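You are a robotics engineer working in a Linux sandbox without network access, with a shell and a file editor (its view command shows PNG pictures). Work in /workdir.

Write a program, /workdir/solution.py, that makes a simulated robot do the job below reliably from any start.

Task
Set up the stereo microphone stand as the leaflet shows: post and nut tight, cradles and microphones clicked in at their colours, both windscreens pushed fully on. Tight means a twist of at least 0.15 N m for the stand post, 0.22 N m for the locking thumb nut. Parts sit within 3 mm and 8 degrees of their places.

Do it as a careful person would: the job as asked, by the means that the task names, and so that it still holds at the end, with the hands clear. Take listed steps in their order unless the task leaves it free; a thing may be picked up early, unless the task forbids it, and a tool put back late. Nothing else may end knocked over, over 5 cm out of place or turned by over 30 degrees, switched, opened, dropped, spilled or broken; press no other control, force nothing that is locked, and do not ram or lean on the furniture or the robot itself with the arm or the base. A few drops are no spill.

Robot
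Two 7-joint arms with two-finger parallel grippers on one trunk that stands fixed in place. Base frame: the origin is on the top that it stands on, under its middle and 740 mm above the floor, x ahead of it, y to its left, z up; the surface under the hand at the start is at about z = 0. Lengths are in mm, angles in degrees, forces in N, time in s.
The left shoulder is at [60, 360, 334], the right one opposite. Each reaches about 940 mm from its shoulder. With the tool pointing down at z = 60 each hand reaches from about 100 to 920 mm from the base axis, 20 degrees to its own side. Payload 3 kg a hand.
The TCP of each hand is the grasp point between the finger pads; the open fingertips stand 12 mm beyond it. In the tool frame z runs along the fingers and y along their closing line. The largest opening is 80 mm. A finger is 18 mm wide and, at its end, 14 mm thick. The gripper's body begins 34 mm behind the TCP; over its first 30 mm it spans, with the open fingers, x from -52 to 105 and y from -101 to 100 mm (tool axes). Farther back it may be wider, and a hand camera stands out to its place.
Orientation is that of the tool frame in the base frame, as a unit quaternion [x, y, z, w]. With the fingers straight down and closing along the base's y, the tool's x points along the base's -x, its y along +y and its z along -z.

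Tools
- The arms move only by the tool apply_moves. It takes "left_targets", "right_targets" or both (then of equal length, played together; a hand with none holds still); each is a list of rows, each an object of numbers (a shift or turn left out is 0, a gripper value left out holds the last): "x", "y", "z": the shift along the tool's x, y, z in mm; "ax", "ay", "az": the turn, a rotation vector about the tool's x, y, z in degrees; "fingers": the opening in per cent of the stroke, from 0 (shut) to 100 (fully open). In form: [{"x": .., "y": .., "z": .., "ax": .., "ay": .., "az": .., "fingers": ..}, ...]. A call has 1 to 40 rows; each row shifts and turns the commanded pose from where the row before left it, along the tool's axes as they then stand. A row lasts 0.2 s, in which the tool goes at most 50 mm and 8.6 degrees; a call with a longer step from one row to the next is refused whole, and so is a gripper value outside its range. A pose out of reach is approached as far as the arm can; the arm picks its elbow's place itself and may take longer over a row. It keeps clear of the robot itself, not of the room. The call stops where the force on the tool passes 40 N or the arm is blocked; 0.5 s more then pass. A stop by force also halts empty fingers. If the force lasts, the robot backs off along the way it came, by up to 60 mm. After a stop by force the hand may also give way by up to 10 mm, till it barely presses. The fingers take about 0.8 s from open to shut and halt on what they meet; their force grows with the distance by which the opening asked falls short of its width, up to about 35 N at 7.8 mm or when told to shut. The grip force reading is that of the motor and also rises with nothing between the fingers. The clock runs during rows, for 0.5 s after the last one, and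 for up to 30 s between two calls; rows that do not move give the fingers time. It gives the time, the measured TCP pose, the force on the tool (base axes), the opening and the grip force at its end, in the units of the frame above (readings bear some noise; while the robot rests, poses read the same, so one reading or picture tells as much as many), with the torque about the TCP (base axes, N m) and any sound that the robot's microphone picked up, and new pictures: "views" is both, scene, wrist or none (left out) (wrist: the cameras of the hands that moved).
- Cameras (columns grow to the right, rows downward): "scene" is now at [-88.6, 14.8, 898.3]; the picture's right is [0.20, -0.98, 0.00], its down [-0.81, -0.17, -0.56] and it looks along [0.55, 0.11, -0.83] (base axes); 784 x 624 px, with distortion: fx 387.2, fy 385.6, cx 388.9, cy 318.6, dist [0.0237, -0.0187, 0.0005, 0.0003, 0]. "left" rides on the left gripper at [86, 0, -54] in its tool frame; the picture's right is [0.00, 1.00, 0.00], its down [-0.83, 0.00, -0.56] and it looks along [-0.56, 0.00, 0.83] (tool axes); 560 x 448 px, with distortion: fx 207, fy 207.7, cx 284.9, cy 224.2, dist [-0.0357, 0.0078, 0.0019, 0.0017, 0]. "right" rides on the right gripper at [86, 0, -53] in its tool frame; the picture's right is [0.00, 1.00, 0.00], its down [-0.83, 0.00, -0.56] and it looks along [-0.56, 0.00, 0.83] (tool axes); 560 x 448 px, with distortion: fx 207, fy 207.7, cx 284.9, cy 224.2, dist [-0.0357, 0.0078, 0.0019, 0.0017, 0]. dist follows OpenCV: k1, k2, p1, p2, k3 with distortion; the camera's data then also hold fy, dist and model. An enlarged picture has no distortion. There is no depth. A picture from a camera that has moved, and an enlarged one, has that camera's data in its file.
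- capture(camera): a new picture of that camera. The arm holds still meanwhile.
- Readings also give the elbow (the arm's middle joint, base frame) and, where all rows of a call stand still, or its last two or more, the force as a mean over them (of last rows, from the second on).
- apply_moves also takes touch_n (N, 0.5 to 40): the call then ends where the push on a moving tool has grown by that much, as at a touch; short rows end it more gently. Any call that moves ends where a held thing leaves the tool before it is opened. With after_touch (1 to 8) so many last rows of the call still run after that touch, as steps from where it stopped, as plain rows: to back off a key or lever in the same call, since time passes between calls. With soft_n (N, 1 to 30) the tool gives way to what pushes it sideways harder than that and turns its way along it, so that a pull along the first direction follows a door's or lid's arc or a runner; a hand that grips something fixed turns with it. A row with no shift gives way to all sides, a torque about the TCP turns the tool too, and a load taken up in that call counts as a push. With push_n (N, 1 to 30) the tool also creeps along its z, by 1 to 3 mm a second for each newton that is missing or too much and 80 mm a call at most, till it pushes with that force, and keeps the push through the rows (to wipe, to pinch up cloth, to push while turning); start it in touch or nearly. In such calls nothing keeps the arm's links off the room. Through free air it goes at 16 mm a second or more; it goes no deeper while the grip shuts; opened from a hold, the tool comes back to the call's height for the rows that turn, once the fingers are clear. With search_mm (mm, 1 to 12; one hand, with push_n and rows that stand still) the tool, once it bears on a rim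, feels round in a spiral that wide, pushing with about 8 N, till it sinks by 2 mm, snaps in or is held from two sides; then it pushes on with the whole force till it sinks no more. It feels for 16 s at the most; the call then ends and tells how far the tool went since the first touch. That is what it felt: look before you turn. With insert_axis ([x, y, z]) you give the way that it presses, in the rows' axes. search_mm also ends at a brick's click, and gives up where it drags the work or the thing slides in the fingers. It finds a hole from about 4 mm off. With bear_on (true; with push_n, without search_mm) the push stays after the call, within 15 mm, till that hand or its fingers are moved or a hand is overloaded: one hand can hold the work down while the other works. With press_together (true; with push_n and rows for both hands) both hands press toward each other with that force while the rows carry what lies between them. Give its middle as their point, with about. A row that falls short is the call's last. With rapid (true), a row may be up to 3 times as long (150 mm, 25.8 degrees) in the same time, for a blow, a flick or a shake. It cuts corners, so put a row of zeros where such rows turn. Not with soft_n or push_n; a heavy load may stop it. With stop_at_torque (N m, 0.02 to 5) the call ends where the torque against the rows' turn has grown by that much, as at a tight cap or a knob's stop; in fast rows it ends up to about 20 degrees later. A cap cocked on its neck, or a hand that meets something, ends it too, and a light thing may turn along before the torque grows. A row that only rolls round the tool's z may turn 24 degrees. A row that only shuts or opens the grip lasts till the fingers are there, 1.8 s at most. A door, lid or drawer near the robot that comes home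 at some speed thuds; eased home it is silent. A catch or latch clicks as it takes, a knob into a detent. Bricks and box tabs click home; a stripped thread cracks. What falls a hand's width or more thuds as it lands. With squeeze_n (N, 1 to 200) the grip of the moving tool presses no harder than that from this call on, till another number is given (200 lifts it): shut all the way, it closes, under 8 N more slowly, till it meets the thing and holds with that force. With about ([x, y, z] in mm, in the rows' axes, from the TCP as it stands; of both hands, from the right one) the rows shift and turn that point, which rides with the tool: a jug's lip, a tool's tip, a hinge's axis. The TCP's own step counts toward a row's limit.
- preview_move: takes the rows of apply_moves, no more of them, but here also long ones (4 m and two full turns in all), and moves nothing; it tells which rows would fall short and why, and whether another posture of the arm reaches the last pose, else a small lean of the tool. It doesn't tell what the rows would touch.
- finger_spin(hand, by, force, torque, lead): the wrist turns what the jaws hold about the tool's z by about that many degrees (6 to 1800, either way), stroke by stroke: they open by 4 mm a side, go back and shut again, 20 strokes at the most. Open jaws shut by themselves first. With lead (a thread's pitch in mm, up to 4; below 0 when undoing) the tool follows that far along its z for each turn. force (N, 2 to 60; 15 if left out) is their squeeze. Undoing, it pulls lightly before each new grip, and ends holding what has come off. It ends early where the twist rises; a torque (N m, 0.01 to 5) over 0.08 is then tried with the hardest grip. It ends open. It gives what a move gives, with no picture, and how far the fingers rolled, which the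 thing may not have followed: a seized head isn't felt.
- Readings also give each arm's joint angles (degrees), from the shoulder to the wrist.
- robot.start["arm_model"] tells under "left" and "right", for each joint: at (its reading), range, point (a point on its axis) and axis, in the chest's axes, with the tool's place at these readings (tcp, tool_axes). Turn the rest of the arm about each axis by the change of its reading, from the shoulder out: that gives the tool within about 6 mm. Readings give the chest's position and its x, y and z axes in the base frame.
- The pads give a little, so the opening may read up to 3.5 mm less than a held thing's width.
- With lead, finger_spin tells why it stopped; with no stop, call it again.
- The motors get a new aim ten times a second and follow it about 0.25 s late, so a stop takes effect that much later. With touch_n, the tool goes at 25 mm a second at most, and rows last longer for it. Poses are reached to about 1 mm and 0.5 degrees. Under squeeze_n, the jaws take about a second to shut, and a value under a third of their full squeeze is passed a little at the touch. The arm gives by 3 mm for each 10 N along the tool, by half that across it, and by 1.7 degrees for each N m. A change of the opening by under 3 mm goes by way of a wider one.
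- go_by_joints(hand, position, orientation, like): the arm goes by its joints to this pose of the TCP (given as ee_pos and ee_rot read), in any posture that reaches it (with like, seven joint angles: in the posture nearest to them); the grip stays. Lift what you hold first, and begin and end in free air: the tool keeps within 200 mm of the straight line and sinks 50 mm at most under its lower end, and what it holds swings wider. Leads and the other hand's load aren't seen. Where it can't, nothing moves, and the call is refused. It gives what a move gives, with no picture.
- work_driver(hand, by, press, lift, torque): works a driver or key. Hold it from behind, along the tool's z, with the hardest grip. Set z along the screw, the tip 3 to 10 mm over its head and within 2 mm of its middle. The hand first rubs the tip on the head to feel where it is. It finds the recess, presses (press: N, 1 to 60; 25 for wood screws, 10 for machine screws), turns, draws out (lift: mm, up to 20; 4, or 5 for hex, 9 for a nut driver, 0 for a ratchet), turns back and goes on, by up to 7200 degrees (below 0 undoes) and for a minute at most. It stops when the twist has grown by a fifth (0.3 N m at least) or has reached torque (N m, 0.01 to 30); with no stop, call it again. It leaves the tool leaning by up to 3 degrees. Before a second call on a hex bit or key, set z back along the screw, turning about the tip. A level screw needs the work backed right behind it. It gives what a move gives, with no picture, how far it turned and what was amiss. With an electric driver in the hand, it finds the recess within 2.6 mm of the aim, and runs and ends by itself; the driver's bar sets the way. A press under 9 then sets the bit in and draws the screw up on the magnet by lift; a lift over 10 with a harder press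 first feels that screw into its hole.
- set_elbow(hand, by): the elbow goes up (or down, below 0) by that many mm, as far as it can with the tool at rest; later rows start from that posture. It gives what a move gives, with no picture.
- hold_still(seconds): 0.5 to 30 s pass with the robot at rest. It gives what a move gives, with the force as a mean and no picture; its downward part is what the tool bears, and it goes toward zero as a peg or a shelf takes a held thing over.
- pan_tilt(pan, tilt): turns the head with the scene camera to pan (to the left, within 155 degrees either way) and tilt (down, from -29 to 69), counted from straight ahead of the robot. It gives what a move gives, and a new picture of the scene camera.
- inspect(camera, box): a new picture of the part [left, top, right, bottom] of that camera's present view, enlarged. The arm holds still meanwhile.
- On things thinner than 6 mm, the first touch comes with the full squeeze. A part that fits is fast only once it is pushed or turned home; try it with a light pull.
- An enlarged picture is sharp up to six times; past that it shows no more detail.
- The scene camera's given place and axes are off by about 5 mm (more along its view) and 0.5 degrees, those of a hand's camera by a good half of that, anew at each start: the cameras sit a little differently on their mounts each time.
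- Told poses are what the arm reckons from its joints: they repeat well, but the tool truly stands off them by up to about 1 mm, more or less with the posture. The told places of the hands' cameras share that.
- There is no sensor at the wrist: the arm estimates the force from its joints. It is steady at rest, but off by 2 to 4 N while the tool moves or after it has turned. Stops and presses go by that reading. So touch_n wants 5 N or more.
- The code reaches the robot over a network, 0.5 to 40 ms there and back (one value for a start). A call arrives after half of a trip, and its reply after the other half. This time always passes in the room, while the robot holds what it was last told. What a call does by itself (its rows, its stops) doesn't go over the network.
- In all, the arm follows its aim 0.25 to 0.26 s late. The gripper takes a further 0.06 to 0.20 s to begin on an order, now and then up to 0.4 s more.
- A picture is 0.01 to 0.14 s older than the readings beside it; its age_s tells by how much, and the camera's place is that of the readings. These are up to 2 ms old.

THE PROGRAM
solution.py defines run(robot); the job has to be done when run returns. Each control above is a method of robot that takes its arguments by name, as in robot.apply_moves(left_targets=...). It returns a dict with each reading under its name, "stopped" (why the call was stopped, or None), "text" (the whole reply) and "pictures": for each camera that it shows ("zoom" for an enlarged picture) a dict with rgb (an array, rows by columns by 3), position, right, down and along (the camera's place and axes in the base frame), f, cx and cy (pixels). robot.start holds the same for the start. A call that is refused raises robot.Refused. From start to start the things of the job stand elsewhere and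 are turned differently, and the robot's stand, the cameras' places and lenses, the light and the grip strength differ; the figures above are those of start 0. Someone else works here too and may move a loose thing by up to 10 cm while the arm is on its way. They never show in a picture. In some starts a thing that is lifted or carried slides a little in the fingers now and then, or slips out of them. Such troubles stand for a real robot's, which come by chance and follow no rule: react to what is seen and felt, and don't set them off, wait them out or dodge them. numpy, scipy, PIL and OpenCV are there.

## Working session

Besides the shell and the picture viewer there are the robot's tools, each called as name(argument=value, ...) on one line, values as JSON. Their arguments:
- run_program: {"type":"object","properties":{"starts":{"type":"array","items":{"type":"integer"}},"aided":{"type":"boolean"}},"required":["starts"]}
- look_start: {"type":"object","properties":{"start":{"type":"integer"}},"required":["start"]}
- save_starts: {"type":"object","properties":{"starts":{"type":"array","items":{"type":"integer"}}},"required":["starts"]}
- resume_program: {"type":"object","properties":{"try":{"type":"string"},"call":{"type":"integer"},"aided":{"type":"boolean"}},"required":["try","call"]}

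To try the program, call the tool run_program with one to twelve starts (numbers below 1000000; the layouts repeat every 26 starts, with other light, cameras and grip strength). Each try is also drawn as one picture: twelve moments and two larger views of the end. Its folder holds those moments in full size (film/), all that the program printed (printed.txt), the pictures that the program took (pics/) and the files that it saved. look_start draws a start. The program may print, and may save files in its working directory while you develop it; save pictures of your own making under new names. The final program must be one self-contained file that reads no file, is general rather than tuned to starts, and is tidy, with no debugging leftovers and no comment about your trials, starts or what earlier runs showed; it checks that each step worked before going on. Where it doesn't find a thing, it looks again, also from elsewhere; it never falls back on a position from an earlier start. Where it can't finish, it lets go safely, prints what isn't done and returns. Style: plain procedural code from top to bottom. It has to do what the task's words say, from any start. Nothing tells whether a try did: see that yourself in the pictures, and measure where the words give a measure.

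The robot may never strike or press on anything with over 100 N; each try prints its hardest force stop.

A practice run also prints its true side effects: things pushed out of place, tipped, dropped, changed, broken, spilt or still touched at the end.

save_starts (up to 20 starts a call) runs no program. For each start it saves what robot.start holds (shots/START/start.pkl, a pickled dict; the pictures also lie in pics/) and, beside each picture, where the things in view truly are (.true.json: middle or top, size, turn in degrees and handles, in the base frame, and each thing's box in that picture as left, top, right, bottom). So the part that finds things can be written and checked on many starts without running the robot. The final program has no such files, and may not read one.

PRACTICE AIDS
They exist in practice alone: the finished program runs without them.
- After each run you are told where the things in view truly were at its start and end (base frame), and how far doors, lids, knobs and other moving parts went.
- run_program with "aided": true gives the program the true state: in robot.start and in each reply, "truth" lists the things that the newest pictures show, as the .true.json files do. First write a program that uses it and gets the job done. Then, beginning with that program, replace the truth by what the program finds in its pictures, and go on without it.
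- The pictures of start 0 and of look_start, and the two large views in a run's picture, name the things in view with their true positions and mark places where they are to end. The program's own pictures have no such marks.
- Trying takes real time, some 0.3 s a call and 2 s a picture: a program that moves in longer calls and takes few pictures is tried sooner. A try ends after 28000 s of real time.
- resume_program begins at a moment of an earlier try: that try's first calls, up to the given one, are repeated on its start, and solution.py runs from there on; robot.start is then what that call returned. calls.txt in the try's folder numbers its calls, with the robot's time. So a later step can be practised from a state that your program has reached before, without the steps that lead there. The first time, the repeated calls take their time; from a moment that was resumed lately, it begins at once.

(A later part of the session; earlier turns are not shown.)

```bash
cd /workdir && cat src/60_planning.py
```

```text
# --------------------------------------------------- planning grips and ways

def seat_of(job, name):
    base, seat, _ = SEATS[name]
    return job.place[base] @ seat


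def ground(job, P):
    """The height of the table, the board or the caddy under these points."""
    z = np.zeros(len(P))
    for T, half, top in ((job.board, (170, 405), 0), (job.place.get('caddy'), (132, 102), 5)):
        if T is not None:
            z[(np.abs(carry(inv(T), P)[:, :2]) < half).all(1)] = BOARD_TOP + top
    return z


def obstacles(job, without=None):
    """Points on all things, and on the leaflet that leans back from the board's near edge."""
    leaflet = job.board @ frame((-182, 0, 0)) @ turn('y', -30)
    return np.vstack([carry(leaflet, lattice(0, spread(300, 12), np.arange(0, 310, 12)))]
                     + [outline(job, name) for name in job.place if name != without])


def gap(boxes, T, cloud):
    """The least distance, up to 30 mm, from boxes in the frame T to the points."""
    P = carry(inv(T), cloud)
    P = P[((P > boxes[:, 0].min(0) - 30) & (P < boxes[:, 1].max(0) + 30)).all(1), None]
    outside = np.maximum(np.maximum(boxes[:, 0] - P, P - boxes[:, 1]), 0)
    return norm(outside, axis=2).min(initial=30.0)


def strain(job, hand, T):
    """How awkward a tool frame is for the arm; infinite beyond its range."""
    lean = angle(T[:3, 2], -UP)
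    roll = wrist_angle(job, hand, T)
    arm = from_shoulder(job, hand, carry(T, (0, 0, -207)))
    ahead, across = (turn('z', -bearing(arm)) @ T)[:2, 2]
    if (lean > 62 or ahead > 0.52 or abs(roll + 45) > 148 - lean / 2 - 50 * abs(across)
            or not 180 < norm(arm) < 795 - lean / 1.5):
        return np.inf
    return lean / 12 + 10 * max(0.0, ahead - 0.3) + abs(roll) / 200 + ((roll + 45) / 125) ** 6


def forearm_gap(job, hand, T):
    """The room between the stand and the forearm's thick end, which lies across the wrist."""
    wrist = carry(T, (0, 0, -207))
    end = frame(wrist) @ turn('z', heading(job, hand, wrist)) @ frame((-88, 0, 0))
    P = carry(inv(end), np.vstack([outline(job, name)[::9] for name in job.stand]))
    return norm(P - np.clip(P, (0, -80, 0), (0, 80, 0)), axis=1).min() - 55


def turns_about(job, hand, T):
    """Whether the hand is already at T, but facing the other way."""
    move = untwist(inv(job.aim[hand]) @ T)
    return norm(move[:3]) < 70 and norm(move[3:]) > 150


def holds(name, T, grip):
    """The tool frames that hold a part at T by this grip."""
    return [T @ turn('z', a) @ grip for a in range(0, 360, SHAPES[name]['period'] or 15)]


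def easiest(job, hand, frames, openings, cloud):
    """The cost of the best of these tool frames, and that frame, raised clear of the ground."""
    options = [(strain(job, hand, T), T) for T in frames if T[2, 2] < -0.4]
    fingers = np.vstack([finger_boxes(opening) for opening in openings])
    corners = np.vstack([lattice(*box.T) for box in np.vstack([fingers, HAND_BOXES + 3 * UP])])
    best = (np.inf, None)
    for cost, T in sorted(options, key=lambda option: option[0]):
        if cost >= best[0]:
            break
        P = carry(T, corners)
        lift = max(0.0, (ground(job, P) + 2 - P[:, 2]).max())
        T = raised(T, lift)
        room = np.array([gap(fingers, T, cloud), gap(HAND_BOXES, T, cloud)])
        if lift < 6.5 and room.min() > 0.3:
            cost += lift + ((10, 30) / np.minimum(room, (10, 30))).sum() - 3
            cost += max(0.0, 15 - forearm_gap(job, hand, T)) / 2 + 40 * turns_about(job, hand, T)
            cost += 5 ** sum(norm(untwist(inv(F) @ T)) < 10 for F in job.bad_grips)
            best = min(best, (cost, T), key=lambda option: option[0])
    return best


def seating(job, hand, name, grip, across, cloud):
    """The cost and the tool frame of putting a part on its seat by this grip, from above."""
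    frames = holds(name, raised(seat_of(job, name), 2), grip)
    frames = [T for T in frames if angle(T[:3, 2], -UP) < 24]
    return easiest(job, hand, frames, (across, across + 10), cloud)


def ways_to_lay(shape, grip):
    """The leans of the tool that set a part down steadily, each with a cost, the best first."""
    tilts = np.array([angle(up, UP) for up in shape['ups']])
    ways = []
    for lean in range(-40, 51, 5):
        misses = np.abs(tilts - angle((grip @ turn('y', -lean))[:3, 2], -UP))
        wrong = abs(tilts[misses.argmin()] - tilts[0])
        ways.append((wrong / 3 + misses.min() / 3 + (misses.min() / 12) ** 4, lean))
    return sorted(ways)


def plan_grip(job, hand, name, place):
    """The cost, tool frame, opening and width of the best grip on a loose part at this place.

    Best is one that seats the part, next one that sets it down the right way up."""
    shape, cloud = SHAPES[name], obstacles(job, name)
    best = (np.inf, None, None, None)
    for base, across, grip in sorted(shape['grips'] + askew_grips(shape), key=lambda g: g[0]):
        if base >= best[0] or gap(HAND_BOXES, grip, shape['cloud']) < 2:
            continue
        base += min(seating(job, hand, name, grip, across, cloud)[0] / 3,
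                    30 + ways_to_lay(shape, grip)[0][0])
        frames = holds(name, place, grip)
        for slack, extra in ((20, 0.0), (14, 0.5), (9, 1.5), (5, 4.0)):
            if base + extra < best[0]:
                cost, T = easiest(job, hand, frames, (across, across + slack), cloud)
                if base + extra + cost < best[0]:
                    best = (base + extra + cost, T, across + slack, across)
    return best


def best_hand(job, name, place):
    """The cost of taking a loose part from this place, and the hand that does it best."""
    return min((min(plan_grip(job, hand, name, place)[0], 500)
                + norm(from_shoulder(job, hand, place[:3, 3])) / 10, hand)
               for hand in (['right'] if 'windscreen' in name else SIDE))


def bulk(job, hand):
    """Boxes around the hand and what it holds."""
    boxes = [HAND_BOXES, [((-11, -68, -37), (11, 68, 12))]]
    if hand in job.held:
        name, grip = job.held[hand]
        P = carry(inv(grip), SHAPES[name]['cloud'])
        boxes.append([(P.min(0), P.max(0))])
    return np.vstack(boxes)


def headroom(job, hand, frames, room=15):
    """How far these tool frames have to be raised to be clear of everything."""
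    boxes, cloud = bulk(job, hand), obstacles(job)
    for lift in range(0, 300, 15):
        if all(gap(boxes, raised(T, lift), cloud) > room for T in frames):
            return lift
    raise Setback(f'the {hand} hand has no clear way')


def travel(job, hand, T, opening=None, rest=0):
    """Go to T: up as far as needed, across and down."""
    swivel = swivel_to(job, hand, T)
    A, B = job.aim[hand], T
    if headroom(job, hand, way(A, B, 25, swivel)):
        level = max(A[2, 3], B[2, 3])
        A, B = raised(A, level - A[2, 3]), raised(B, level - B[2, 3])
        lift = headroom(job, hand, way(A, B, 25, swivel))
        A, B = raised(A, lift), raised(B, lift)
    if A[2, 3] > job.aim[hand][2, 3] + 1:
        glide(job, hand, A)
    if B[2, 3] > T[2, 3] + 1:
        glide(job, hand, B, swivel=swivel, opening=opening)
        glide(job, hand, T, pace=35, rest=rest)
    else:
        glide(job, hand, T, swivel=swivel, opening=opening, rest=rest)


def aside(job, hand):
    """The hand's resting place, out of the head camera's view of the board."""
    point = (450, 440 * SIDE[hand], 330)
    return downward(point, heading(job, hand, point))


def park(job, hand):
    """Take the hand aside, with its elbow upright."""
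    T = aside(job, hand)
    away = norm(untwist(inv(T) @ job.aim[hand])) > 10
    aloft = hand not in job.held and job.aim[hand][2, 3] > 280
    if away and not aloft:
        travel(job, hand, T)
    if away and aloft or abs(job.readings[hand + '_joint angles'][2]) > 12:
        swing_arm(job, hand, T, [-10, -25, 0, 145, 0, 60, 0])


def overlook(job, hand, point):
    """Bring the hand's camera above a point."""
    T = downward(point + 160 * UP, heading(job, hand, point)) @ frame((-25, 0, 0))
    T = T @ frame((max(0.0, norm(from_shoulder(job, hand, T[:3, 3])) - 720), 0, 0))
    travel(job, hand, raised(T, headroom(job, hand, [T], 20)), opening=STROKE, rest=2)
```

```bash
cd /workdir && cat src/70_handling.py
```

```text
# ------------------------------------------------------------ handling parts

def rested(job, name, T):
    """T upright where it nearly is so, and on the ground where it nearly is there."""
    pivot = frame(middle(SHAPES[name], T))
    if angle(T[:3, 2], UP) < 3.5:
        T = pivot @ swing(T[:3, 2], UP) @ inv(pivot) @ T
    drop = ground(job, pivot[None, :3, 3])[0] - carry(T, SHAPES[name]['cloud'])[:, 2].min()
    return raised(T, drop) if -2.5 < drop < 3.5 else T


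def look_down_on(job, hand, name):
    """Measure a loose part and its neighbours from above."""
    overlook(job, hand, middle(SHAPES[name], job.place[name]))
    view = zoom(job, hand, outline(job, name), 55)
    T = look_for(job, [view], name, 18)
    if T is None:
        job.misses[name].append(middle(SHAPES[name], job.place.pop(name)))
        raise Setback(f'the {name} is not where it was')
    job.place[name] = T
    for other in set(job.place) - set(job.stand) - {name}:
        if share_in_view(view, SHAPES[other], job.place[other]) > 0.3:
            T, met = refit([view], SHAPES[other], job.place[other], (4, 4, 0.2, 0, 0, 1),
                           (6, 5, 4, 3, 2, 1))
            if met > 0.4:
                job.place[other] = T
    return view


def close_on(job, hand, T, across):
    """Come in along the fingers to T, and shut them on something of this width."""
    try:
        glide(job, hand, T @ frame((0, 0, -4)), pace=5, touch_n=12)
        settle(job, hand, T)
        opening = width(job, hand)
        set_fingers(job, hand, 0)
        if not 0.55 * across < width(job, hand) < across + 1.5:
            set_fingers(job, hand, opening)
            raise Setback('the fingers did not close on the part alone')
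    except Setback:
        job.bad_grips.append(T)
        glide(job, hand, T @ frame((0, 0, -50)), pace=20)
        raise


def squared(shape, grip):
    """The grip once the fingers have pressed the part's flanks flat against their pads."""
    flank = unit(grip[:3, 1] * (1, 1, 0))
    flank = flank.round() if shape['period'] else flank
    return frame(grip[:3, 3], (swing(grip[:3, 1], flank) @ grip)[:3, :3])


def pick_up(job, hand, name):
    """Take a loose part by the best grip that there is room for."""
    shape = SHAPES[name]
    views = [look_down_on(job, hand, name)]
    job.place[name] = rested(job, name, job.place[name])
    for looked_twice in (False, True):
        _, T, opening, across = plan_grip(job, hand, name, job.place[name])
        if T is None:
            raise Setback(f'the {hand} hand has no room to take the {name}')
        hover = T @ frame((0, 0, -55))
        if norm(untwist(inv(job.aim[hand]) @ hover)) > 12:
            travel(job, hand, hover, opening=opening, rest=2)
        else:
            glide(job, hand, hover, opening=opening)
        if not looked_twice:
            views.append(zoom(job, hand, outline(job, name), 10))
            sure, found = polish(views, shape, job.place[name])
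            if max(sure, polish(views[1:], shape, found)[0]) < 0.4:
                raise Setback(f'the {name} has moved')
            job.place[name] = rested(job, name, found)
    close_on(job, hand, T, across)
    job.held[hand] = (name, squared(shape, inv(job.place.pop(name)) @ tool(job, hand)))
    job.misses[name].clear()
    glide(job, hand, raised(T, 65), pace=20)


def find_close_up(views, shape, T, axes, reach, give):
    """Find a part near T in close pictures; reach and give are shifts and turns in `axes`."""
    local = inv(axes) @ T
    turns = lattice(*[spread(r, 3) for r in reach[3:]])
    shifts = lattice(*[spread(r, 1) for r in reach[:3]]) @ axes[:3, :3].T
    frames = [axes @ twist(np.r_[0, 0, 0, t]) @ local for t in turns]
    scores = np.array([sum(edge_scores(v, shape, F, shifts, 1) for v in views) for F in frames])
    far = frame(shifts[scores.max(0).argmax()]) @ frames[scores.max(1).argmax()]
    near, met = refit(views, shape, T, give, (1.5, 1, 0.7, 0.5, 0.4), axes)
    far, far_met = refit(views, shape, far, give, (1.5, 1, 0.7, 0.5, 0.4), axes)
    return (far, far_met) if far_met > met + 0.08 else (near, met)


def look_in_hand(job, hand):
    """Measure how the held part sits between the fingers."""
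    name, grip = job.held[hand]
    shape, T = SHAPES[name], tool(job, hand)
    P = carry(inv(grip), shape['cloud'])
    P = P[(P[:, 2] > -16) & (np.abs(P[:, 0]) < 65)]
    view = zoom(job, hand, carry(T, P), 9, colours=False)
    found, met = find_close_up([view], shape, T @ inv(grip), T, (9, 0, 9, 0, 21, 0),
                               (2, 1, 2, 0.3, 3, 1))
    if met < 0.35:
        raise Setback(f'the {name} is not seen in the fingers')
    job.held[hand] = (name, inv(found) @ T)


def close_views(job, hand, points, T):
    """Two pictures of these points, with the tool to either side of T."""
    stations = [T @ frame((0, y, 0)) for y in (-28, 28)]
    lift = headroom(job, hand, stations)
    travel(job, hand, raised(stations[0], lift), rest=2)
    views = [zoom(job, hand, points, 8, colours=False)]
    glide(job, hand, raised(stations[1], lift), pace=25, rest=2)
    return views + [zoom(job, hand, points, 8, colours=False)]


def locate(job, views, name, about):
    """The frame of a part of the stand, as close pictures around a point show it."""
    give = np.array(FREEDOM[name.split()[-1]])
    T, met = find_close_up(views, SHAPES[name], job.place[name], frame(about), 3 * give, give)
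    if met < 0.3:
        job.misses[name].append(about)
        raise Setback(f'the {name} is not seen in its place')
    job.misses[name].clear()
    return T


def measure(job, hand, name, about, station):
    """Measure a part of the stand around a point; if it has moved, all of the stand has."""
    P = outline(job, name)
    P = P[norm(P - about, axis=1) < (45 if name in ('bar', 'foot', 'post') else 110)]
    T = locate(job, close_views(job, hand, P[P[:, 2] > BOARD_TOP + 22], station), name, about)
    move = untwist(frame(-about) @ T @ inv(job.place[name]) @ frame(about)) * (1, 1, 0, 0, 0, 1)
    if norm(move) > 2:
        move_stand(job, frame(about) @ twist(move) @ frame(-about))
    job.place[name] = T


def line_up(job, hand, name):
    """Measure the held part and its seat; gives the tool frame that seats the part."""
    base, _, slide = SEATS[name]
    goal, grip = seat_of(job, name), job.held[hand][1]
    T = seating(job, hand, name, grip, width(job, hand), obstacles(job))[1]
    if T is None:
        raise Setback(f'the {name} cannot be put on as it is held')
    spin = inv(raised(goal, 2)) @ T @ inv(grip)
    above = raised(T, slide + 22)
    if 'windscreen' in name:
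        above = frame(-25 * goal[:3, 2]) @ above
    measure(job, hand, base, carry(goal, slide * UP) if name in THREADS else goal[:3, 3], above)
    look_in_hand(job, hand)
    T = seat_of(job, name) @ spin @ job.held[hand][1]
    if gap(np.vstack([finger_boxes(width(job, hand)), HAND_BOXES]), raised(T, 1),
           obstacles(job)) == 0:
        raise Setback(f'the {name} has slid too far in the fingers')
    return T


def feed(job, hand, T, start, end, lag=2.0):
    """Lower the tool in short steps between two heights over T, till something holds it up.

    Gives the height that it got to."""
    for height in np.linspace(start, end, int((start - end) / 3) + 2)[1:]:
        play(job, hand, way(job.aim[hand], raised(T, height), 1.6), rest=1)
        reached = tool(job, hand)[2, 3] - T[2, 3]
        if reached - height > lag:
            break
    return reached


def slide_on(job, hand, name, stop, push):
    """Slide the held part down till it is `stop` mm short of its seat, and lean on it a little."""
    slide = SEATS[name][2]
    for nudges in (((0, 0), (0.8, 0), (-0.8, 0)), ((0, 0), (0, 0.8), (0, -0.8))):
        seat = line_up(job, hand, name)
        glide(job, hand, raised(seat, slide + 12), pace=20)
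        for nudge in nudges:
            T = frame(carry(turn('z', yaw_of(seat)), nudge + (0,))) @ seat
            settle(job, hand, raised(T, slide + 2))
            if feed(job, hand, T, slide + 2, stop - push) < stop + 1.8:
                join_stand(job, hand, name)
                return
            play(job, hand, way(job.aim[hand], raised(T, slide + 5), 4))
        glide(job, hand, raised(seat, slide + 22), pace=20)
    raise Setback(f'the {name} does not go on')


def let_go(job, hand):
    """Open the fingers a little and draw them out."""
    set_fingers(job, hand, width(job, hand) + 12)
    back_away(job, hand)


def leave(job, hand):
    """Note that the held part now rests where it is."""
    name, grip = job.held.pop(hand)
    job.place[name] = tool(job, hand) @ inv(grip)


def join_stand(job, hand, name):
    leave(job, hand)
    job.place[name] = frame(job.place[name][:3, 3], seat_of(job, name)[:3, :3])
    job.stand.append(name)


def take_hold(job, hand, name, T, across):
    """Measure a part of the stand afresh, and shut the fingers on it at about T."""
    grip = inv(job.place[name]) @ T
    set_fingers(job, hand, across + 20)
    measure(job, hand, name, T[:3, 3], raised(T, 50))
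    T = job.place[name] @ grip
    glide(job, hand, raised(T, 45))
    close_on(job, hand, T, across)


def take_off(job, hand, name, T, across):
    """Lift a part off the stand again, gripping it at about T."""
    take_hold(job, hand, name, T, across)
    unseat(job, name)
    T = tool(job, hand)
    job.held[hand] = (name, inv(job.place.pop(name)) @ T)
    play(job, hand, way(job.aim[hand], raised(T, 14), 1.0))
    glide(job, hand, raised(T, 35), pace=15)


def back_away(job, hand):
    glide(job, hand, job.aim[hand] @ frame((0, 0, -48)), pace=15)


def lean_on(job, hand, T, force):
    """Lower the fingers from just above T till they push down with this force or a clip takes."""
    settle(job, hand, raised(T, 3.5))
    idle, clips = feel(job, hand, raised(T, 2.5))[2], job.clips
    for height in np.arange(1.0, -10.0, -0.8):
        if feel(job, hand, raised(T, height))[2] - idle > force or job.clips > clips:
            return
    raise Setback('the fingers met nothing to press on')


def free_spots(job, hand, radius):
    """Up to six spots of the board with room for a part of this radius, each with a cost."""
    spots = carry(job.board, lattice(spread(100, 20), spread(360, 20), 0))
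    slabs = carry(job.board, lattice(spread(175, 10), spread(410, 10), 0))
    cloud = np.vstack([obstacles(job), slabs[ground(job, slabs) != BOARD_TOP]])
    room = KDTree(cloud[:, :2]).query(spots[:, :2])[0] - radius
    costs = 300 / np.clip(room, 1, 80) + [
        norm(from_shoulder(job, hand, spot)) / 30 + 30 * (forearm_gap(job, hand, T) < 40)
        + strain(job, hand, T) for spot in spots for T in [downward(spot, heading(job, hand, spot))]]
    best = []
    while len(best) < 6 and np.isfinite(costs.min()):
        best.append((costs.min(), spots[costs.argmin()]))
        costs[norm(spots - best[-1][1], axis=1) < 70] = np.inf
    return best


def resting_on(shape, R, spot):
    """The frame of a part with the axes R that touches the ground at this spot."""
    return frame(spot - np.r_[middle(shape, R)[:2], carry(R, shape['cloud'])[:, 2].min()]) @ R


def steadied(shape, R):
    """The axes that a part takes on when it is let go with the axes R."""
    tilt = angle(R[:3, 2], UP)
    tip = min((angle(up, UP) - tilt for up in shape['ups']), key=abs)
    return twist(np.r_[0, 0, 0, tip * unit(np.cross(UP, R[:3, 2]))]) @ R


def layings(job, hand, spot):
    """The three best ways to set the held part down on a spot: cost, tool frame, part's frame."""
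    name, grip = job.held[hand]
    shape, cloud = SHAPES[name], obstacles(job)
    seat, yaw = seat_of(job, name), heading(job, hand, spot)
    handy = seat[:3, 2] + 0.5 * turn('z', yaw)[:3, 0]
    options = []
    for roll in range(0, 360, 30):
        for cost, lean in ways_to_lay(shape, grip)[:6]:
            R = downward((0, 0, 0), yaw + roll) @ turn('y', lean) @ inv(grip)
            cost += (angle(R[:3, 2], handy) + (name == 'bar') * angle(R[:3, 0], seat[:3, 0])) / 6
            more, T = easiest(job, hand, [resting_on(shape, R, spot) @ grip],
                              [width(job, hand) + 12], cloud)
            if T is not None:
                options.append((cost + more, T, resting_on(shape, steadied(shape, R), spot)))
                break
    return sorted(options, key=lambda option: option[0])[:3]


def put_aside(job, hand):
    """Set what the hand holds down on the board, where and how it is best taken up again."""
    name = job.held[hand][0]
    spots = free_spots(job, hand, np.ptp(SHAPES[name]['cloud'], axis=0).max() / 2)
    options = [(np.inf, downward(spots[0][1] + 14 * UP, heading(job, hand, spots[0][1])))]
    for cost, spot in spots:
        for more, T, place in layings(job, hand, spot):
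            options.append((cost + more + best_hand(job, name, place)[0], T))
    T = min(options, key=lambda option: option[0])[1]
    travel(job, hand, raised(T, 20))
    feed(job, hand, T, 20, -1)
    leave(job, hand)
    let_go(job, hand)


def fetch(job, name):
    """Pick a part up, ready to be seated; one that lies badly is first set down a better way.

    Gives the hand that holds it."""
    for _ in range(4):
        _, hand = best_hand(job, name, job.place[name])
        park(job, OTHER[hand])
        pick_up(job, hand, name)
        grip = job.held[hand][1]
        if seating(job, hand, name, grip, width(job, hand), obstacles(job))[1] is not None:
            return hand
        look_in_hand(job, hand)
        put_aside(job, hand)
    raise Setback(f'the {name} cannot be taken the right way round')
```

```bash
cd /workdir && cat src/80_steps.py
```

```text
# ------------------------------------------------------- the leaflet's steps

def above(job, hand, name):
    """A tool frame from which the hand's camera has a close view of a part of the stand."""
    P = outline(job, name)
    point = np.r_[middle(SHAPES[name], job.place[name])[:2], P[:, 2].max() + 40]
    T = downward(point, yaw_of(job.aim[hand]))
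    handy = norm(job.aim[hand][:3, 3] - point) < 120 and abs(wrist_angle(job, hand, T) + 45) < 152
    return T if handy else downward(point, heading(job, hand, point))


def misfit(job, hand, name):
    """Look how many mm a part of the stand sits off its place; a tilt counts as well."""
    base = SEATS[name][0]
    station = above(job, hand, name)
    if name.endswith(('microphone', 'windscreen')):
        views = close_views(job, hand, np.vstack([outline(job, name), outline(job, base)]), station)
        for part in (base, name):
            job.place[part] = locate(job, views, part, middle(SHAPES[part], job.place[part]))
    else:
        measure(job, hand, name, station[:3, 3] - 55 * UP, station)
    off = inv(seat_of(job, name)) @ job.place[name]
    return max(norm(off[:3, 3]), angle(off[:3, 2], UP) / 2)


def confirm(job, hand, name):
    off = misfit(job, hand, name)
    if off > IN_PLACE:
        if name not in THREADS and 'windscreen' not in name:
            unseat(job, name)
        raise Setback(f'the {name} sits {off:.1f} mm off its place')


def spin(job, hand, by, torque):
    """Turn what is between the fingers clockwise; tells whether it held this torque."""
    reply = call(job, 'finger_spin', hand=hand, by=by, force=20, torque=torque, lead=PITCH)
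    job.aim[hand] = tool(job, hand)
    return 'rose to the torque' in reply['text']


def tighten(job, hand, tight):
    """Run a thread down, then give it a firm last twist."""
    for _ in range(3):
        if spin(job, hand, 900, 1.1 * tight):
            if spin(job, hand, 25, 1.35 * tight) or spin(job, hand, 25, 1.1 * tight):
                return True
    return False


def screw_on(job, hand, name):
    tight, length = THREADS[name]
    _, across, in_line = SHAPES[name]['grips'][0]
    if hand in job.held:
        slide_on(job, hand, name, length, 1.5)
    point, T = (job.place[name] @ in_line)[:3, 3], tool(job, hand)
    if norm((T[:3, 3] - point) * (1, 1, 0.5)) > 2 or angle(T[:3, 2], -UP) > 2.5:
        let_go(job, hand)
        take_hold(job, hand, name, downward(point, heading(job, hand, point)), across)
    job.place[name] = seat_of(job, name)
    firm = tighten(job, hand, tight)
    back_away(job, hand)
    confirm(job, hand, name)
    if not firm:
        raise Setback(f'the {name} does not get tight')


def lay_on(job, hand, name):
    if hand in job.held:
        slide_on(job, hand, name, 0, 0.8)
        let_go(job, hand)
    confirm(job, hand, name)


def new_clips(job):
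    """How many more clips are shut than the finished parts account for."""
    return job.clips - sum(name.endswith(('cradle', 'microphone')) for name in job.done)


def press_home(job, hand, name):
    """Press on top of a cradle or a microphone with the fingertips."""
    T = raised(above(job, hand, name), -28)
    glide(job, hand, raised(T, 20), pace=20, opening=12 * ('cradle' in name), rest=2)
    lean_on(job, hand, T, 8.5)
    play(job, hand, way(job.aim[hand], raised(T, 5), 3))
    glide(job, hand, raised(T, 25), pace=15, opening=STROKE)


def click_cradle(job, hand, name):
    if hand in job.held:
        slide_on(job, hand, name, 0, 2.5)
        let_go(job, hand)
    confirm(job, hand, name)
    if new_clips(job) < 1:
        press_home(job, hand, name)
    if new_clips(job) < 1:
        unseat(job, name)
        raise Setback(f'the {name} does not click in')


def turn_round(job, hand, name):
    """Draw a cradle off its peg and click it on again the other way round."""
    ways = [(job.place[name] @ turn('z', a) @ grip, across) for a in (0, 180)
            for _, across, grip in SHAPES[name]['grips'] if angle(grip[:3, 2], -UP) < 1]
    T, across = min(ways, key=lambda way: strain(job, hand, way[0]) - way[1]
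                    + strain(job, hand, way[0] @ turn('z', 180)))
    take_off(job, hand, name, T, across)
    T = job.aim[hand] @ turn('z', 180)
    glide(job, hand, T, swivel=swivel_to(job, hand, T))
    click_cradle(job, hand, name)
    job.done.add(name)


def click_microphone(job, hand, name):
    """A cradle's clip takes the microphone one way round only, though its ends look alike."""
    for _ in range(3):
        if hand in job.held:
            slide_on(job, hand, name, 0.5, 0)
            let_go(job, hand)
        if new_clips(job) < 1:
            confirm(job, hand, name)
            press_home(job, hand, name)
        if new_clips(job) > 0 and misfit(job, hand, name) < IN_PLACE:
            return
        P = job.place[name]
        ways = [downward(carry(P, -30 * UP) + 3 * UP, bearing(P[:3, 2]) + a) for a in (0, 180)]
        take_off(job, hand, name, min(ways, key=lambda T: strain(job, hand, T)), 20)
        park(job, hand)
        turn_round(job, OTHER[hand], SEATS[name][0])
        park(job, OTHER[hand])
    raise Setback(f'the {name} does not click in')


def mend_clips(job):
    """Press the clips home again after one was heard to let go."""
    survey(job, 'foot')
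    hand = nearest_hand(job, job.place['foot'][:3, 3])
    for name in ('red microphone', 'white microphone'):
        name = name if name in job.stand else SEATS[name][0]
        if name in job.stand and new_clips(job) < 0:
            confirm(job, hand, name)
            press_home(job, hand, name)
    job.clips -= min(0, new_clips(job))


def hold_down(job, hand, name):
    """Keep a microphone in its clip with the shut fingertips, slanting in over its tail."""
    T = job.place[name]
    T = (downward(carry(T, (0, 0, -3)) + 10 * UP, bearing(T[:3, 2])) @ turn('y', -50)
         @ frame((-9, 0, -12)))
    waiting = raised(T @ frame((0, 0, -90)), 30)
    set_fingers(job, hand, 0)
    swing_arm(job, hand, waiting, [10, 0, 10, 130, 80, 60, -140])
    job.retreat[hand] = [raised(T, 12), waiting]
    glide(job, hand, raised(T, 12), pace=25)
    lean_on(job, hand, T, 7)


def withdraw(job, hand):
    """Take a hand out of close quarters by the way that was noted for it."""
    for T in job.retreat.pop(hand, []):
        glide(job, hand, frame(T[:3, 3], job.aim[hand][:3, :3]), pace=12)


def ease_along(job, hand, T, axis, stops, most, give_way):
    """Step toward T along the axis, through these distances from it, with `most` N at most.

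    Gives the distance that is left."""
    settle(job, hand, frame((stops[0] + 2.5) * axis) @ T)
    idle = np.mean([feel(job, hand, frame((stops[0] + d) * axis) @ T) for d in (1.5, 1, 0.5)], 0)
    for stop in stops:
        force = feel(job, hand, frame(stop * axis) @ T) - idle
        sideways = force - (force @ axis) * axis
        if force @ axis > most:
            break
        if give_way and stop < stops[0] - 2 and norm(sideways) > 1.5:
            T = frame(0.3 * unit(sideways)) @ T
    return axis @ (tool(job, hand) - T)[:3, 3]


def slip_over(job, hand, name):
    """Ease the held windscreen onto the microphone's head, far enough for it to stay there."""
    microphone, _, slide = SEATS[name]
    T = line_up(job, hand, name)
    seat, axis = T @ inv(job.held[hand][1]), job.place[microphone][:3, 2]
    glide(job, hand, frame((slide + 12) * axis + 50 * UP) @ T, pace=25)
    glide(job, hand, frame((slide + 12) * axis) @ T, pace=20)
    job.retreat[hand] = [job.aim[hand]]
    hold_down(job, OTHER[hand], microphone)
    stops = slide - np.r_[np.arange(-1, 3, 0.5), np.arange(3, 21, 1.5)]
    for up, side in ((0, 0), (1, 0), (-1, 0), (0, 1), (0, -1), (2, 0), (-2, 0)):
        look_in_hand(job, hand)
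        T = frame(0.9 * (up * UP + side * np.cross(UP, axis))) @ seat @ job.held[hand][1]
        if ease_along(job, hand, T, axis, stops, 3, True) < slide - 12:
            join_stand(job, hand, name)
            set_fingers(job, hand, width(job, hand) + 12)
            return
        play(job, hand, way(job.aim[hand], frame((slide + 5) * axis) @ T, 2))
    raise Setback(f'the {name} does not go on')


def push_home(job, hand, name):
    """Push a windscreen on till it bottoms, with the side of the fingertips."""
    microphone, helper = SEATS[name][0], OTHER[hand]
    seat = seat_of(job, name)
    axis = seat[:3, 2]
    T = (downward(carry(seat, 48 * UP) - 3 * UP, bearing(-axis)) @ turn('y', -6)
         @ frame((9, 0, -12)))
    behind = frame(30 * axis) @ T
    if helper not in job.retreat:
        travel(job, hand, raised(behind, 60))
        hold_down(job, helper, microphone)
    glide(job, hand, behind, pace=15)
    job.retreat[hand] = [behind, raised(behind, 60)]
    set_fingers(job, hand, 0)
    left = 21
    for most in (4.5, 5.5, 6.5, 7.5):
        stops = np.r_[np.arange(left + 2, 2, -2.5), np.arange(1.5, -3, -0.7)]
        left = ease_along(job, hand, T, axis, stops, most, False)
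        if left < 0.3:
            break
    job.place[name] = frame(max(left, 0) * axis) @ seat
    withdraw(job, hand)
    withdraw(job, helper)
    park(job, helper)
    set_fingers(job, hand, STROKE)


def push_windscreen(job, hand, name):
    microphone = SEATS[name][0]
    if hand in job.held:
        slip_over(job, hand, name)
    else:
        measure(job, hand, microphone, job.place[microphone][:3, 3], above(job, hand, name))
    push_home(job, hand, name)
    confirm(job, hand, name)


def try_threads(job):
    """Twist the nut once more, which tries the post as well, after all the pushing on the bar."""
    hand = nearest_hand(job, job.place['nut'][:3, 3])
    _, across, in_line = SHAPES['nut']['grips'][0]
    survey(job, 'nut')
    T = downward((job.place['nut'] @ in_line)[:3, 3] + 2 * UP, bearing(job.place['bar'][:, 0]) + 12)
    take_hold(job, hand, 'nut', T, across)
    firm = spin(job, hand, 25, 1.1 * THREADS['nut'][0])
    back_away(job, hand)
    if not firm:
        raise Setback('the nut did not hold its twist')


STEPS = [(screw_on, ['post']), (lay_on, ['ring']), (lay_on, ['bar']), (screw_on, ['nut']),
         (click_cradle, ['red cradle', 'white cradle']),
         (click_microphone, ['red microphone', 'white microphone']),
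         (push_windscreen, ['first windscreen', 'second windscreen'])]


def fit_part(job, fitting, name):
    survey(job, name)
    if name in job.stand:
        hand = 'right' if 'windscreen' in name else nearest_hand(job, job.place[name][:3, 3])
    else:
        hand = fetch(job, name)
    fitting(job, hand, name)
    job.done.add(name)
    print(f'The {name} is on.')


def clear_hands(job):
    """Leave both hands empty, open and aside."""
    for hand in ('right', 'left'):
        withdraw(job, hand)
    for hand in sorted(SIDE, key=lambda hand: hand in job.held):
        if hand in job.held:
            put_aside(job, hand)
        park(job, hand)
        set_fingers(job, hand, STROKE)


def attempt(job, action, *arguments):
    """Do something; after a setback, say so and make the hands free. Tells whether it worked."""
    try:
        action(job, *arguments)
        return True
    except Setback as setback:
        print(f'Setback: {setback}.')
    for _ in range(3):
        try:
            clear_hands(job)
            break
        except Setback as setback:
            print(f'Setback: {setback}.')
    return False


def assemble(job):
    """Go through the steps in order, and stop at one that cannot be done; gives what is left."""
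    tries = dict.fromkeys([*SEATS, 'clips', 'threads'], 0)
    ready = any(attempt(job, get_ready) for _ in range(4))
    while ready and max(tries.values()) < 7:
        steps = [step for step in STEPS if not job.done.issuperset(step[1])]
        if new_clips(job) < 0:
            tries['clips'] += 1
            attempt(job, mend_clips)
        elif steps:
            fitting, names = steps[0]
            name = min((name for name in names if name not in job.done), key=tries.get)
            tries[name] += not attempt(job, fit_part, fitting, name)
        elif attempt(job, try_threads) and new_clips(job) >= 0:
            return []
        else:
            tries['threads'] += 2
    return [name for name in SEATS if name not in job.done] or ['last check of threads and clips']


def new_job(robot):
    """All that is known of the robot and of the things."""
    lenses = {camera: told_view(picture) for camera, picture in robot.start['pictures'].items()}
    job = SimpleNamespace(
        robot=robot, readings=dict(robot.start), clips=0, lens=lenses, tone={},
        fix={camera: np.eye(4) for camera in lenses},
        offset={camera: np.zeros(3) for camera in lenses},
        board=None, place={}, stand=[], done=set(), held={}, retreat={}, bad_grips=[],
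        misses={name: [] for name in SHAPES})
    job.aim = {hand: tool(job, hand) for hand in SIDE}
    job.mount = {hand: inv(job.aim[hand]) @ lenses[hand]['C'] for hand in SIDE}
    return job


def run(robot):
    job = new_job(robot)
    left = assemble(job)
    attempt(job, clear_hands)
    print('Not done: ' + ', '.join(left) + '.' if left else 'The stand is set up.')
```

```bash
cd /workdir && cat src/65_survey.py src/50_arms.py src/55_cameras.py
```

```text
# ----------------------------------------------------- looking over the bench

def nearest_hand(job, point):
    return min(SIDE, key=lambda hand: norm(from_shoulder(job, hand, point)))


def taken(job, name, T):
    """Whether another part is known to be where this one seems to be."""
    core = middle(SHAPES[name], T)
    P = core + 0.6 * (carry(T, SHAPES[name]['cloud'][::7]) - core)
    for other, where in job.place.items():
        if other != name and other not in HOLDERS:
            Q = carry(inv(where), P)
            within = [(Q @ s[:, :3].T + s[:, 3] < 0).all(1) for s in SHAPES[other]['solids']]
            if np.any(within, axis=0).mean() > 0.35:
                return True
    return False


def searches(job, views, name, reach):
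    """Lists of finds: near where a part was, all over the bench each way up, and on its seat."""
    shape = SHAPES[name]
    if name in job.place:
        view = max(views, key=lambda view: share_in_view(view, shape, job.place[name]))
        yield [find_near(view, shape, job.place[name], reach)]
    spots = carry(job.board, lattice(np.arange(-195, 175, 3), spread(560, 3), 0))
    for other in set(job.place) - set(job.stand) - HOLDERS - {name}:
        spots = spots[KDTree(outline(job, other)[:, :2]).query(spots[:, :2])[0] > 4]
    spots[:, 2] = ground(job, spots)
    if name == 'bar':
        rest = job.place['bar rest'][:3, 3] if 'bar rest' in job.place else spots
        spots[norm(spots - rest, axis=1) < 85, 2] = BOARD_TOP + REST_HEIGHT
    for up in shape['ups']:
        yield [find for view in views for find in find_anywhere(view, shape, up, spots)]
    if name in SEATS and SEATS[name][0] in job.stand:
        yield [find_near(view, shape, seat_of(job, name), 4) for view in views]


def look_for(job, views, name, reach=8, enough=0.82):
    """The frame of a loose part, or None. Places where it was missed before count for less."""
    best = (-np.inf, None)
    for finds in searches(job, views, name, reach):
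        for sure, T in finds:
            doubt = sum(0.25 for p in job.misses[name] if norm(p - middle(SHAPES[name], T)) < 25)
            if sure > SURE and sure - doubt > best[0] + 0.02 and not taken(job, name, T):
                best = (sure - doubt, T)
        if best[0] > enough:
            break
    return best[1]


def head_views(job):
    thirds = [lattice((-190, 190), (y - 190, y + 190), (0, 40)) for y in (280, 0, -280)]
    return [zoom(job, 'scene', carry(job.board, third), 0) for third in thirds]


def hand_views(job):
    """Pictures of the whole board and its surroundings from the hands' cameras."""
    views = []
    for hand in SIDE:
        for x, y in ((0, 440), (-60, 260), (80, 260), (80, 80), (-60, 80)):
            point = carry(job.board, (x, y * SIDE[hand], 0))
            overlook(job, hand, point + 90 * UP)
            views.append(zoom(job, hand, point + circle(190, 0, 12), 0))
        park(job, hand)
    return views


def move_stand(job, move):
    for name in job.stand:
        job.place[name] = move @ job.place[name]


def unseat(job, name):
    """Count a part as loose again."""
    job.stand.remove(name)
    job.done.discard(name)


def follow_stand(job):
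    """Notice if the stand has been moved or turned, and move what is known of it along."""
    foot = job.place['foot']
    view = zoom(job, 'scene', carry(foot, circles(12, (190, 0), (190, 130))), 0)
    shifts = lattice(spread(110, 3), spread(110, 3), 0)
    near = norm(shifts, axis=1) < 7
    scores = np.sqrt(colour_scores(view, SHAPES['foot'], foot, shifts)) * sum(
        edge_scores(view, SHAPES[name], job.place[name], shifts, 3) for name in job.stand[:2])
    if scores.max() > 1.2 * scores[near].max():
        move_stand(job, frame(shifts[scores.argmax()]))
    if 'bar' in job.stand:
        view, shape, bar = dict(view, screens=[]), SHAPES['bar'], job.place['bar']
        score, T = match(view, shape, spun(shape, bar, bar[:3, 3], 90), shifts[near], 3)
        if score > 1.3 * match(view, shape, [bar], shifts[near], 3)[0]:
            move_stand(job, frame(bar[:3, 3], T[:3, :3]) @ inv(bar))


def survey(job, wanted):
    """Bring the places of all things up to date, and make sure of the wanted one."""
    for hand in SIDE:
        park(job, hand)
    if job.stand:
        follow_stand(job)
    views = head_views(job)
    for name in job.stand[1:]:
        captive = name in job.done and SEATS[name][0] in ('foot', 'post')
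        T = look_for(job, views, name) if job.misses[name] and not captive else None
        if T is not None and norm((T - job.place[name])[:3, 3]) > 50:
            unseat(job, name)
            job.place[name] = T
    for name in (name for name in SHAPES if name not in job.stand and name not in HOLDERS):
        if name in job.place and 0.5 > max(share_unscreened(view, SHAPES[name], job.place[name])
                                           for view in views):
            continue
        T = look_for(job, views, name, enough=0.8 if name == wanted else 0.68)
        if name == wanted and (T is None or len(job.misses[name]) > 1):
            T = look_for(job, hand_views(job), name)
        job.place.pop(name, None)
        if T is not None:
            job.place[name] = T
    if 'bar' in job.place:
        job.place.setdefault('bar rest', raised(job.place['bar'], -REST_HEIGHT))
    if wanted not in job.place:
        raise Setback(f'the {wanted} is not to be seen')


def find_caddy(job):
    view = zoom(job, 'scene', carry(job.board, lattice((-165, 165), (-400, 400), 0)), 0)
    T = find_slab(view, 'wood', raised(job.board, 5), (156, 385), (130, 100), spread(90, 4))
    view = zoom(job, 'scene', carry(T, SHAPES['caddy']['points']), 20)
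    finds = [find_near(view, SHAPES['caddy'], raised(T, -5) @ turn('z', a), 12) for a in (0, 180)]
    job.place['caddy'] = max(finds, key=lambda find: find[0])[1]


def find_bench(job):
    """Find the board and the caddy, and learn how each camera shows the board's green."""
    for hand in SIDE:
        T = aside(job, hand)
        glide(job, hand, T, swivel=swivel_to(job, hand, T), opening=STROKE)
    job.lens['scene'] = told_view(call(job, 'pan_tilt', pan=0, tilt=56)['pictures']['scene'])
    within_reach = lattice(np.arange(350, 700, 10), spread(400, 10), BOARD_TOP)
    job.tone = {camera: board_tone(lens, within_reach) for camera, lens in job.lens.items()}
    view = dict(job.lens['scene'], C=job.lens['scene']['C'] @ job.fix['scene'])
    view['board tone'] = job.tone['scene']
    job.board = find_slab(view, 'green', frame((550, 0, BOARD_TOP)), (400, 700), (165, 400),
                          spread(12, 1.5))
    find_caddy(job)


def calibrate(job, hand):
    """Learn how a hand's camera sits, from the fingers and from four sides of the foot's stud."""
    foot, fingers = SHAPES['foot'], fingers_shape(STROKE)
    overlook(job, hand, middle(foot, job.place['foot']))
    T = tool(job, hand)
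    tips = [zoom(job, hand, carry(T, lattice((-10, 10), (side * 36, side * 64), (-18, 10))), 0)
            for side in (-1, 1)]
    tips = [dict(view, screens=[]) for view in tips]
    shifts = lattice(spread(7, 0.7), spread(7, 0.7), spread(15, 1.4))
    scores = sum(edge_scores(v, fingers, T, -shifts @ v['C'][:3, :3].T, 0.8, 60) for v in tips)
    rough = frame(shifts[scores.argmax()])
    x, _ = adjust(lambda x: [(v, fingers, T, v['C'] @ rough @ twist(x)) for v in tips],
                  (3, 3, 3, 0.3, 0.3, 0.3), (1, 0.7, 0.5, 0.3, 0.2))
    job.fix[hand] = job.fix[hand] @ rough @ twist(x)
    tips = [dict(view, C=view['C'] @ rough @ twist(x)) for view in tips]

    views = [zoom(job, hand, outline(job, 'foot'), 35)]
    sure, F = find_near(views[0], foot, job.place['foot'], 36)
    if sure < 0.4:
        raise Setback('the foot is not where it was')
    F = job.place['foot'] = frame(np.r_[F[:2, 3], BOARD_TOP])
    stud = carry(F, 33 * UP)
    for roll, pitch, ahead in ((70, 20, (0, 0, 90)), (-30, -12, (20, 25, 110)),
                               (-130, 15, (0, 0, 90))):
        yaw = heading(job, hand, stud) + SIDE[hand] * roll
        X = downward(stud, yaw) @ turn('y', pitch) @ inv(frame(ahead))
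        travel(job, hand, raised(X, headroom(job, hand, [X], 20)), rest=2)
        views.append(zoom(job, hand, stud + circles(12, (14, -10), (6, 10)), 9))
    x, met = adjust(lambda x: [(v, fingers, T, v['C'] @ twist(x[:6])) for v in tips]
                    + [(v, foot, frame(x[6:]) @ F, v['C'] @ twist(x[:6])) for v in views],
                    (1, 1, 1, 0.3, 0.3, 0.3, 3, 3, 3), (2, 1.5, 1, 0.7, 0.5, 0.5))
    if met[:2].max() < 0.5 or np.median(met[2:]) < 0.5:
        raise Setback(f'the {hand} camera could not be calibrated')
    job.fix[hand] = job.fix[hand] @ twist(x[:6])
    return F[:3, 3] + x[6:]


def get_ready(job):
    """Find the bench, and make the three cameras agree on where the foot stands.

    The foot's frame is turned so that both hands will have room at the microphones."""
    find_bench(job)
    survey(job, 'foot')
    seen = {'scene': job.place['foot'][:3, 3]}
    for hand in SIDE:
        seen[hand] = calibrate(job, hand)
        park(job, hand)
    if norm(seen['left'] - seen['right']) > 6:
        raise Setback('the foot was moved')
    foot = np.r_[(seen['left'] + seen['right'])[:2] / 2, BOARD_TOP]
    for hand in SIDE:
        job.offset[hand] = job.offset[hand] + foot - seen[hand]
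        job.aim[hand] = frame(foot - seen[hand]) @ job.aim[hand]
    C = job.lens['scene']['C'] @ job.fix['scene']
    job.fix['scene'] = job.fix['scene'] @ swing(*carry(inv(C), [seen['scene'], foot]))
    yaw = np.clip((norm(from_shoulder(job, 'left', foot)) - 720) / 8, -30, 0)
    job.place, job.stand = {'foot': frame(foot) @ turn('z', yaw)}, ['foot']
    view = zoom(job, 'scene', outline(job, 'foot'), 40)
    job.offset['scene'], _ = adjust(
        lambda x: [(view, SHAPES['foot'], frame(foot), frame(x) @ view['C'])],
        (6, 6, 6), (2, 1.5, 1, 0.7))
    find_bench(job)


# ------------------------------------------------------------ moving the arms

def call(job, control, **arguments):
    """Use one of the robot's controls, keep its readings, and count the clips by their sounds."""
    try:
        reply = getattr(job.robot, control)(**arguments)
    except job.robot.Refused as refusal:
        raise Setback(f'{control} was refused: {refusal}')
    job.readings.update({k: v for k, v in reply.items() if k.startswith(tuple(SIDE))})
    for line in re.findall(r'heard:.*', reply['text']):
        job.clips += line.count('snap') - line.count('pop')
    return reply


def tool(job, hand):
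    return frame(job.readings[hand + '_ee_pos'] + job.offset[hand],
                 Rot.from_quat(job.readings[hand + '_ee_rot']).as_matrix())


def width(job, hand):
    return job.readings[hand + '_gripper_width']


def force_on(job, hand):
    return np.array(job.readings[hand + '_contact_force'])


def downward(point, yaw):
    """A tool frame with the fingers straight down."""
    return frame(point) @ turn('z', yaw) @ turn('y', 180)


def yaw_of(T):
    return bearing(-(swing(T[:3, 2], -UP) @ T)[:3, 0])


def from_shoulder(job, hand, point):
    return np.asarray(point)[:2] - job.robot.start['arm_model'][hand]['point'][0][:2]


def heading(job, hand, point):
    return bearing(from_shoulder(job, hand, point))


def wrist_angle(job, hand, T):
    """About what the last joint reads at this tool frame; its range's middle is -45."""
    return wrap(SIDE[hand] * (yaw_of(T) - heading(job, hand, T[:3, 3])) + 45) - 45


def way(A, B, pace, swivel=0.0):
    """Frames, a row apart, that lead straight from A to B, swivelling about the vertical."""
    rest = untwist(inv(turn('z', swivel) @ A) @ B)[3:]
    shift = B[:3, 3] - A[:3, 3]
    n = int(max(norm(shift) / pace, (abs(swivel) + norm(rest)) / min(8.3, pace))) + 1
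    return [frame(A[:3, 3] + t * shift,
                  (turn('z', t * swivel) @ A @ twist(np.r_[0, 0, 0, t * rest]))[:3, :3])
            for t in np.arange(1, n + 1) / n]


def check_move(job, hand, reply):
    """Make sure that a move came to its end, with the held part still in the fingers."""
    lost = hand in job.held and width(job, hand) < 6
    if lost or reply['stopped']:
        job.aim[hand] = tool(job, hand)
        raise Setback(f'the {job.held.pop(hand)[0]} slipped out of the fingers' if lost
                      else f'the {hand} arm was {reply["stopped"]}')


def play(job, hand, frames, opening=None, rest=0, **options):
    """Lead the commanded pose through these frames, then rest for some rows."""
    steps = [untwist(inv(A) @ B) for A, B in zip([job.aim[hand]] + frames, frames)]
    rows = [dict(zip(('x', 'y', 'z', 'ax', 'ay', 'az'), step.tolist())) for step in steps]
    rows += [{} for _ in range(rest)]
    if opening is not None:
        rows[0]['fingers'] = float(np.clip(100 * opening / STROKE, 0, 100))
    for i in range(0, len(rows), 40):
        reply = call(job, 'apply_moves', **{hand + '_targets': rows[i:i + 40]}, **options)
        check_move(job, hand, reply)
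    if frames:
        job.aim[hand] = frames[-1]


def glide(job, hand, T, pace=45.0, swivel=0.0, **options):
    """Go straight to T through free air, and learn what the arm falls short by."""
    play(job, hand, way(job.aim[hand], T, pace, swivel), **options)
    miss = untwist(inv(T) @ tool(job, hand))
    job.aim[hand] = T @ twist(miss * (0.4 if norm(miss) < 1.5 else 1.0))
    if norm(miss) > 8:
        raise Setback(f'the {hand} arm does not reach {T[:3, 3].round()}')


def settle(job, hand, T):
    """Go to T as exactly as the arm can."""
    idle = force_on(job, hand)
    for _ in range(5):
        glide(job, hand, T, pace=6.0, rest=1)
        if norm(force_on(job, hand) - idle) > 13:
            job.aim[hand] = tool(job, hand)
            raise Setback(f'the {hand} hand has met something')
        if norm(tool(job, hand)[:3, 3] - T[:3, 3]) < 0.45:
            return


def set_fingers(job, hand, opening):
    play(job, hand, [], opening=opening, rest=3)
    if norm(tool(job, hand)[:3, 3] - job.aim[hand][:3, 3]) > 1.2:
        job.aim[hand] = tool(job, hand)


def feel(job, hand, T):
    """Take a short step to T; gives the force on the tool once it rests."""
    play(job, hand, way(job.aim[hand], T, 1.5), rest=3)
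    return force_on(job, hand)


def swing_arm(job, hand, T, like):
    """Go to T by the joints, into the posture nearest to these joint angles."""
    reply = call(job, 'go_by_joints', hand=hand, position=(T[:3, 3] - job.offset[hand]).tolist(),
                 orientation=Rot.from_matrix(T[:3, :3]).as_quat().tolist(), like=like)
    job.aim[hand] = tool(job, hand)
    check_move(job, hand, reply)


def swivel_to(job, hand, T):
    """The turn about the vertical to T that keeps the last joint within its range."""
    A = job.aim[hand]
    roll = wrist_angle(job, hand, T) - job.readings[hand + '_joint angles'][6]
    rough = SIDE[hand] * roll + heading(job, hand, T[:3, 3]) - heading(job, hand, A[:3, 3])
    return rough + wrap(yaw_of(T) - yaw_of(A) - rough)


# ------------------------------------------------------------ taking pictures

def told_view(picture):
    axes = np.array([picture['right'], picture['down'], picture['along']]).T
    return dict(C=frame(picture['position'], Rot.from_matrix(axes).as_matrix()),
                f=picture['f'], fy=picture.get('fy', picture['f']), cx=picture['cx'],
                cy=picture['cy'], dist=picture.get('dist'), rgb=picture['rgb'], screens=[])


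def screens(job, camera):
    """What may hide an edge from this camera: the stand, the hands and what they hold."""
    things = [(SHAPES[name], job.place[name]) for name in job.stand]
    for hand in SIDE:
        T = tool(job, hand)
        things.append((shape_of(finger_boxes(width(job, hand))), T))
        if hand != camera:
            things.append((shape_of(HAND_BOXES), T))
        if hand in job.held:
            name, grip = job.held[hand]
            things.append((SHAPES[name], T @ inv(grip)))
    return [(shape, inv(T)) for shape, T in things]


def zoom(job, camera, points, margin, colours=True):
    """An enlarged picture of these points, with a margin in mm around them."""
    lens = dict(job.lens[camera])
    told = tool(job, camera) @ job.mount[camera] if camera in SIDE else lens['C']
    lens['C'] = told @ job.fix[camera]
    size = np.array(lens['rgb'].shape[1::-1])
    pixels = project(lens, points)
    pad = margin * pixels_per_mm(lens, points.mean(0))
    low, high = np.clip([pixels.min(0) - pad, pixels.max(0) + pad], 0, size)
    half = size * max(((high - low) / size).max(), 1 / 6) / 2
    centre = np.clip((low + high) / 2, half, size - half)
    box = [int(v) for v in np.r_[centre - half, centre + half]]
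    view = told_view(call(job, 'inspect', camera=camera, box=box)['pictures']['zoom'])
    view['C'] = frame(job.offset[camera]) @ view['C'] @ job.fix[camera]
    view['board tone'] = job.tone[camera] if colours else None
    view['screens'] = screens(job, camera)
    return view


def outline(job, name):
    return carry(job.place[name], SHAPES[name]['cloud'])
```

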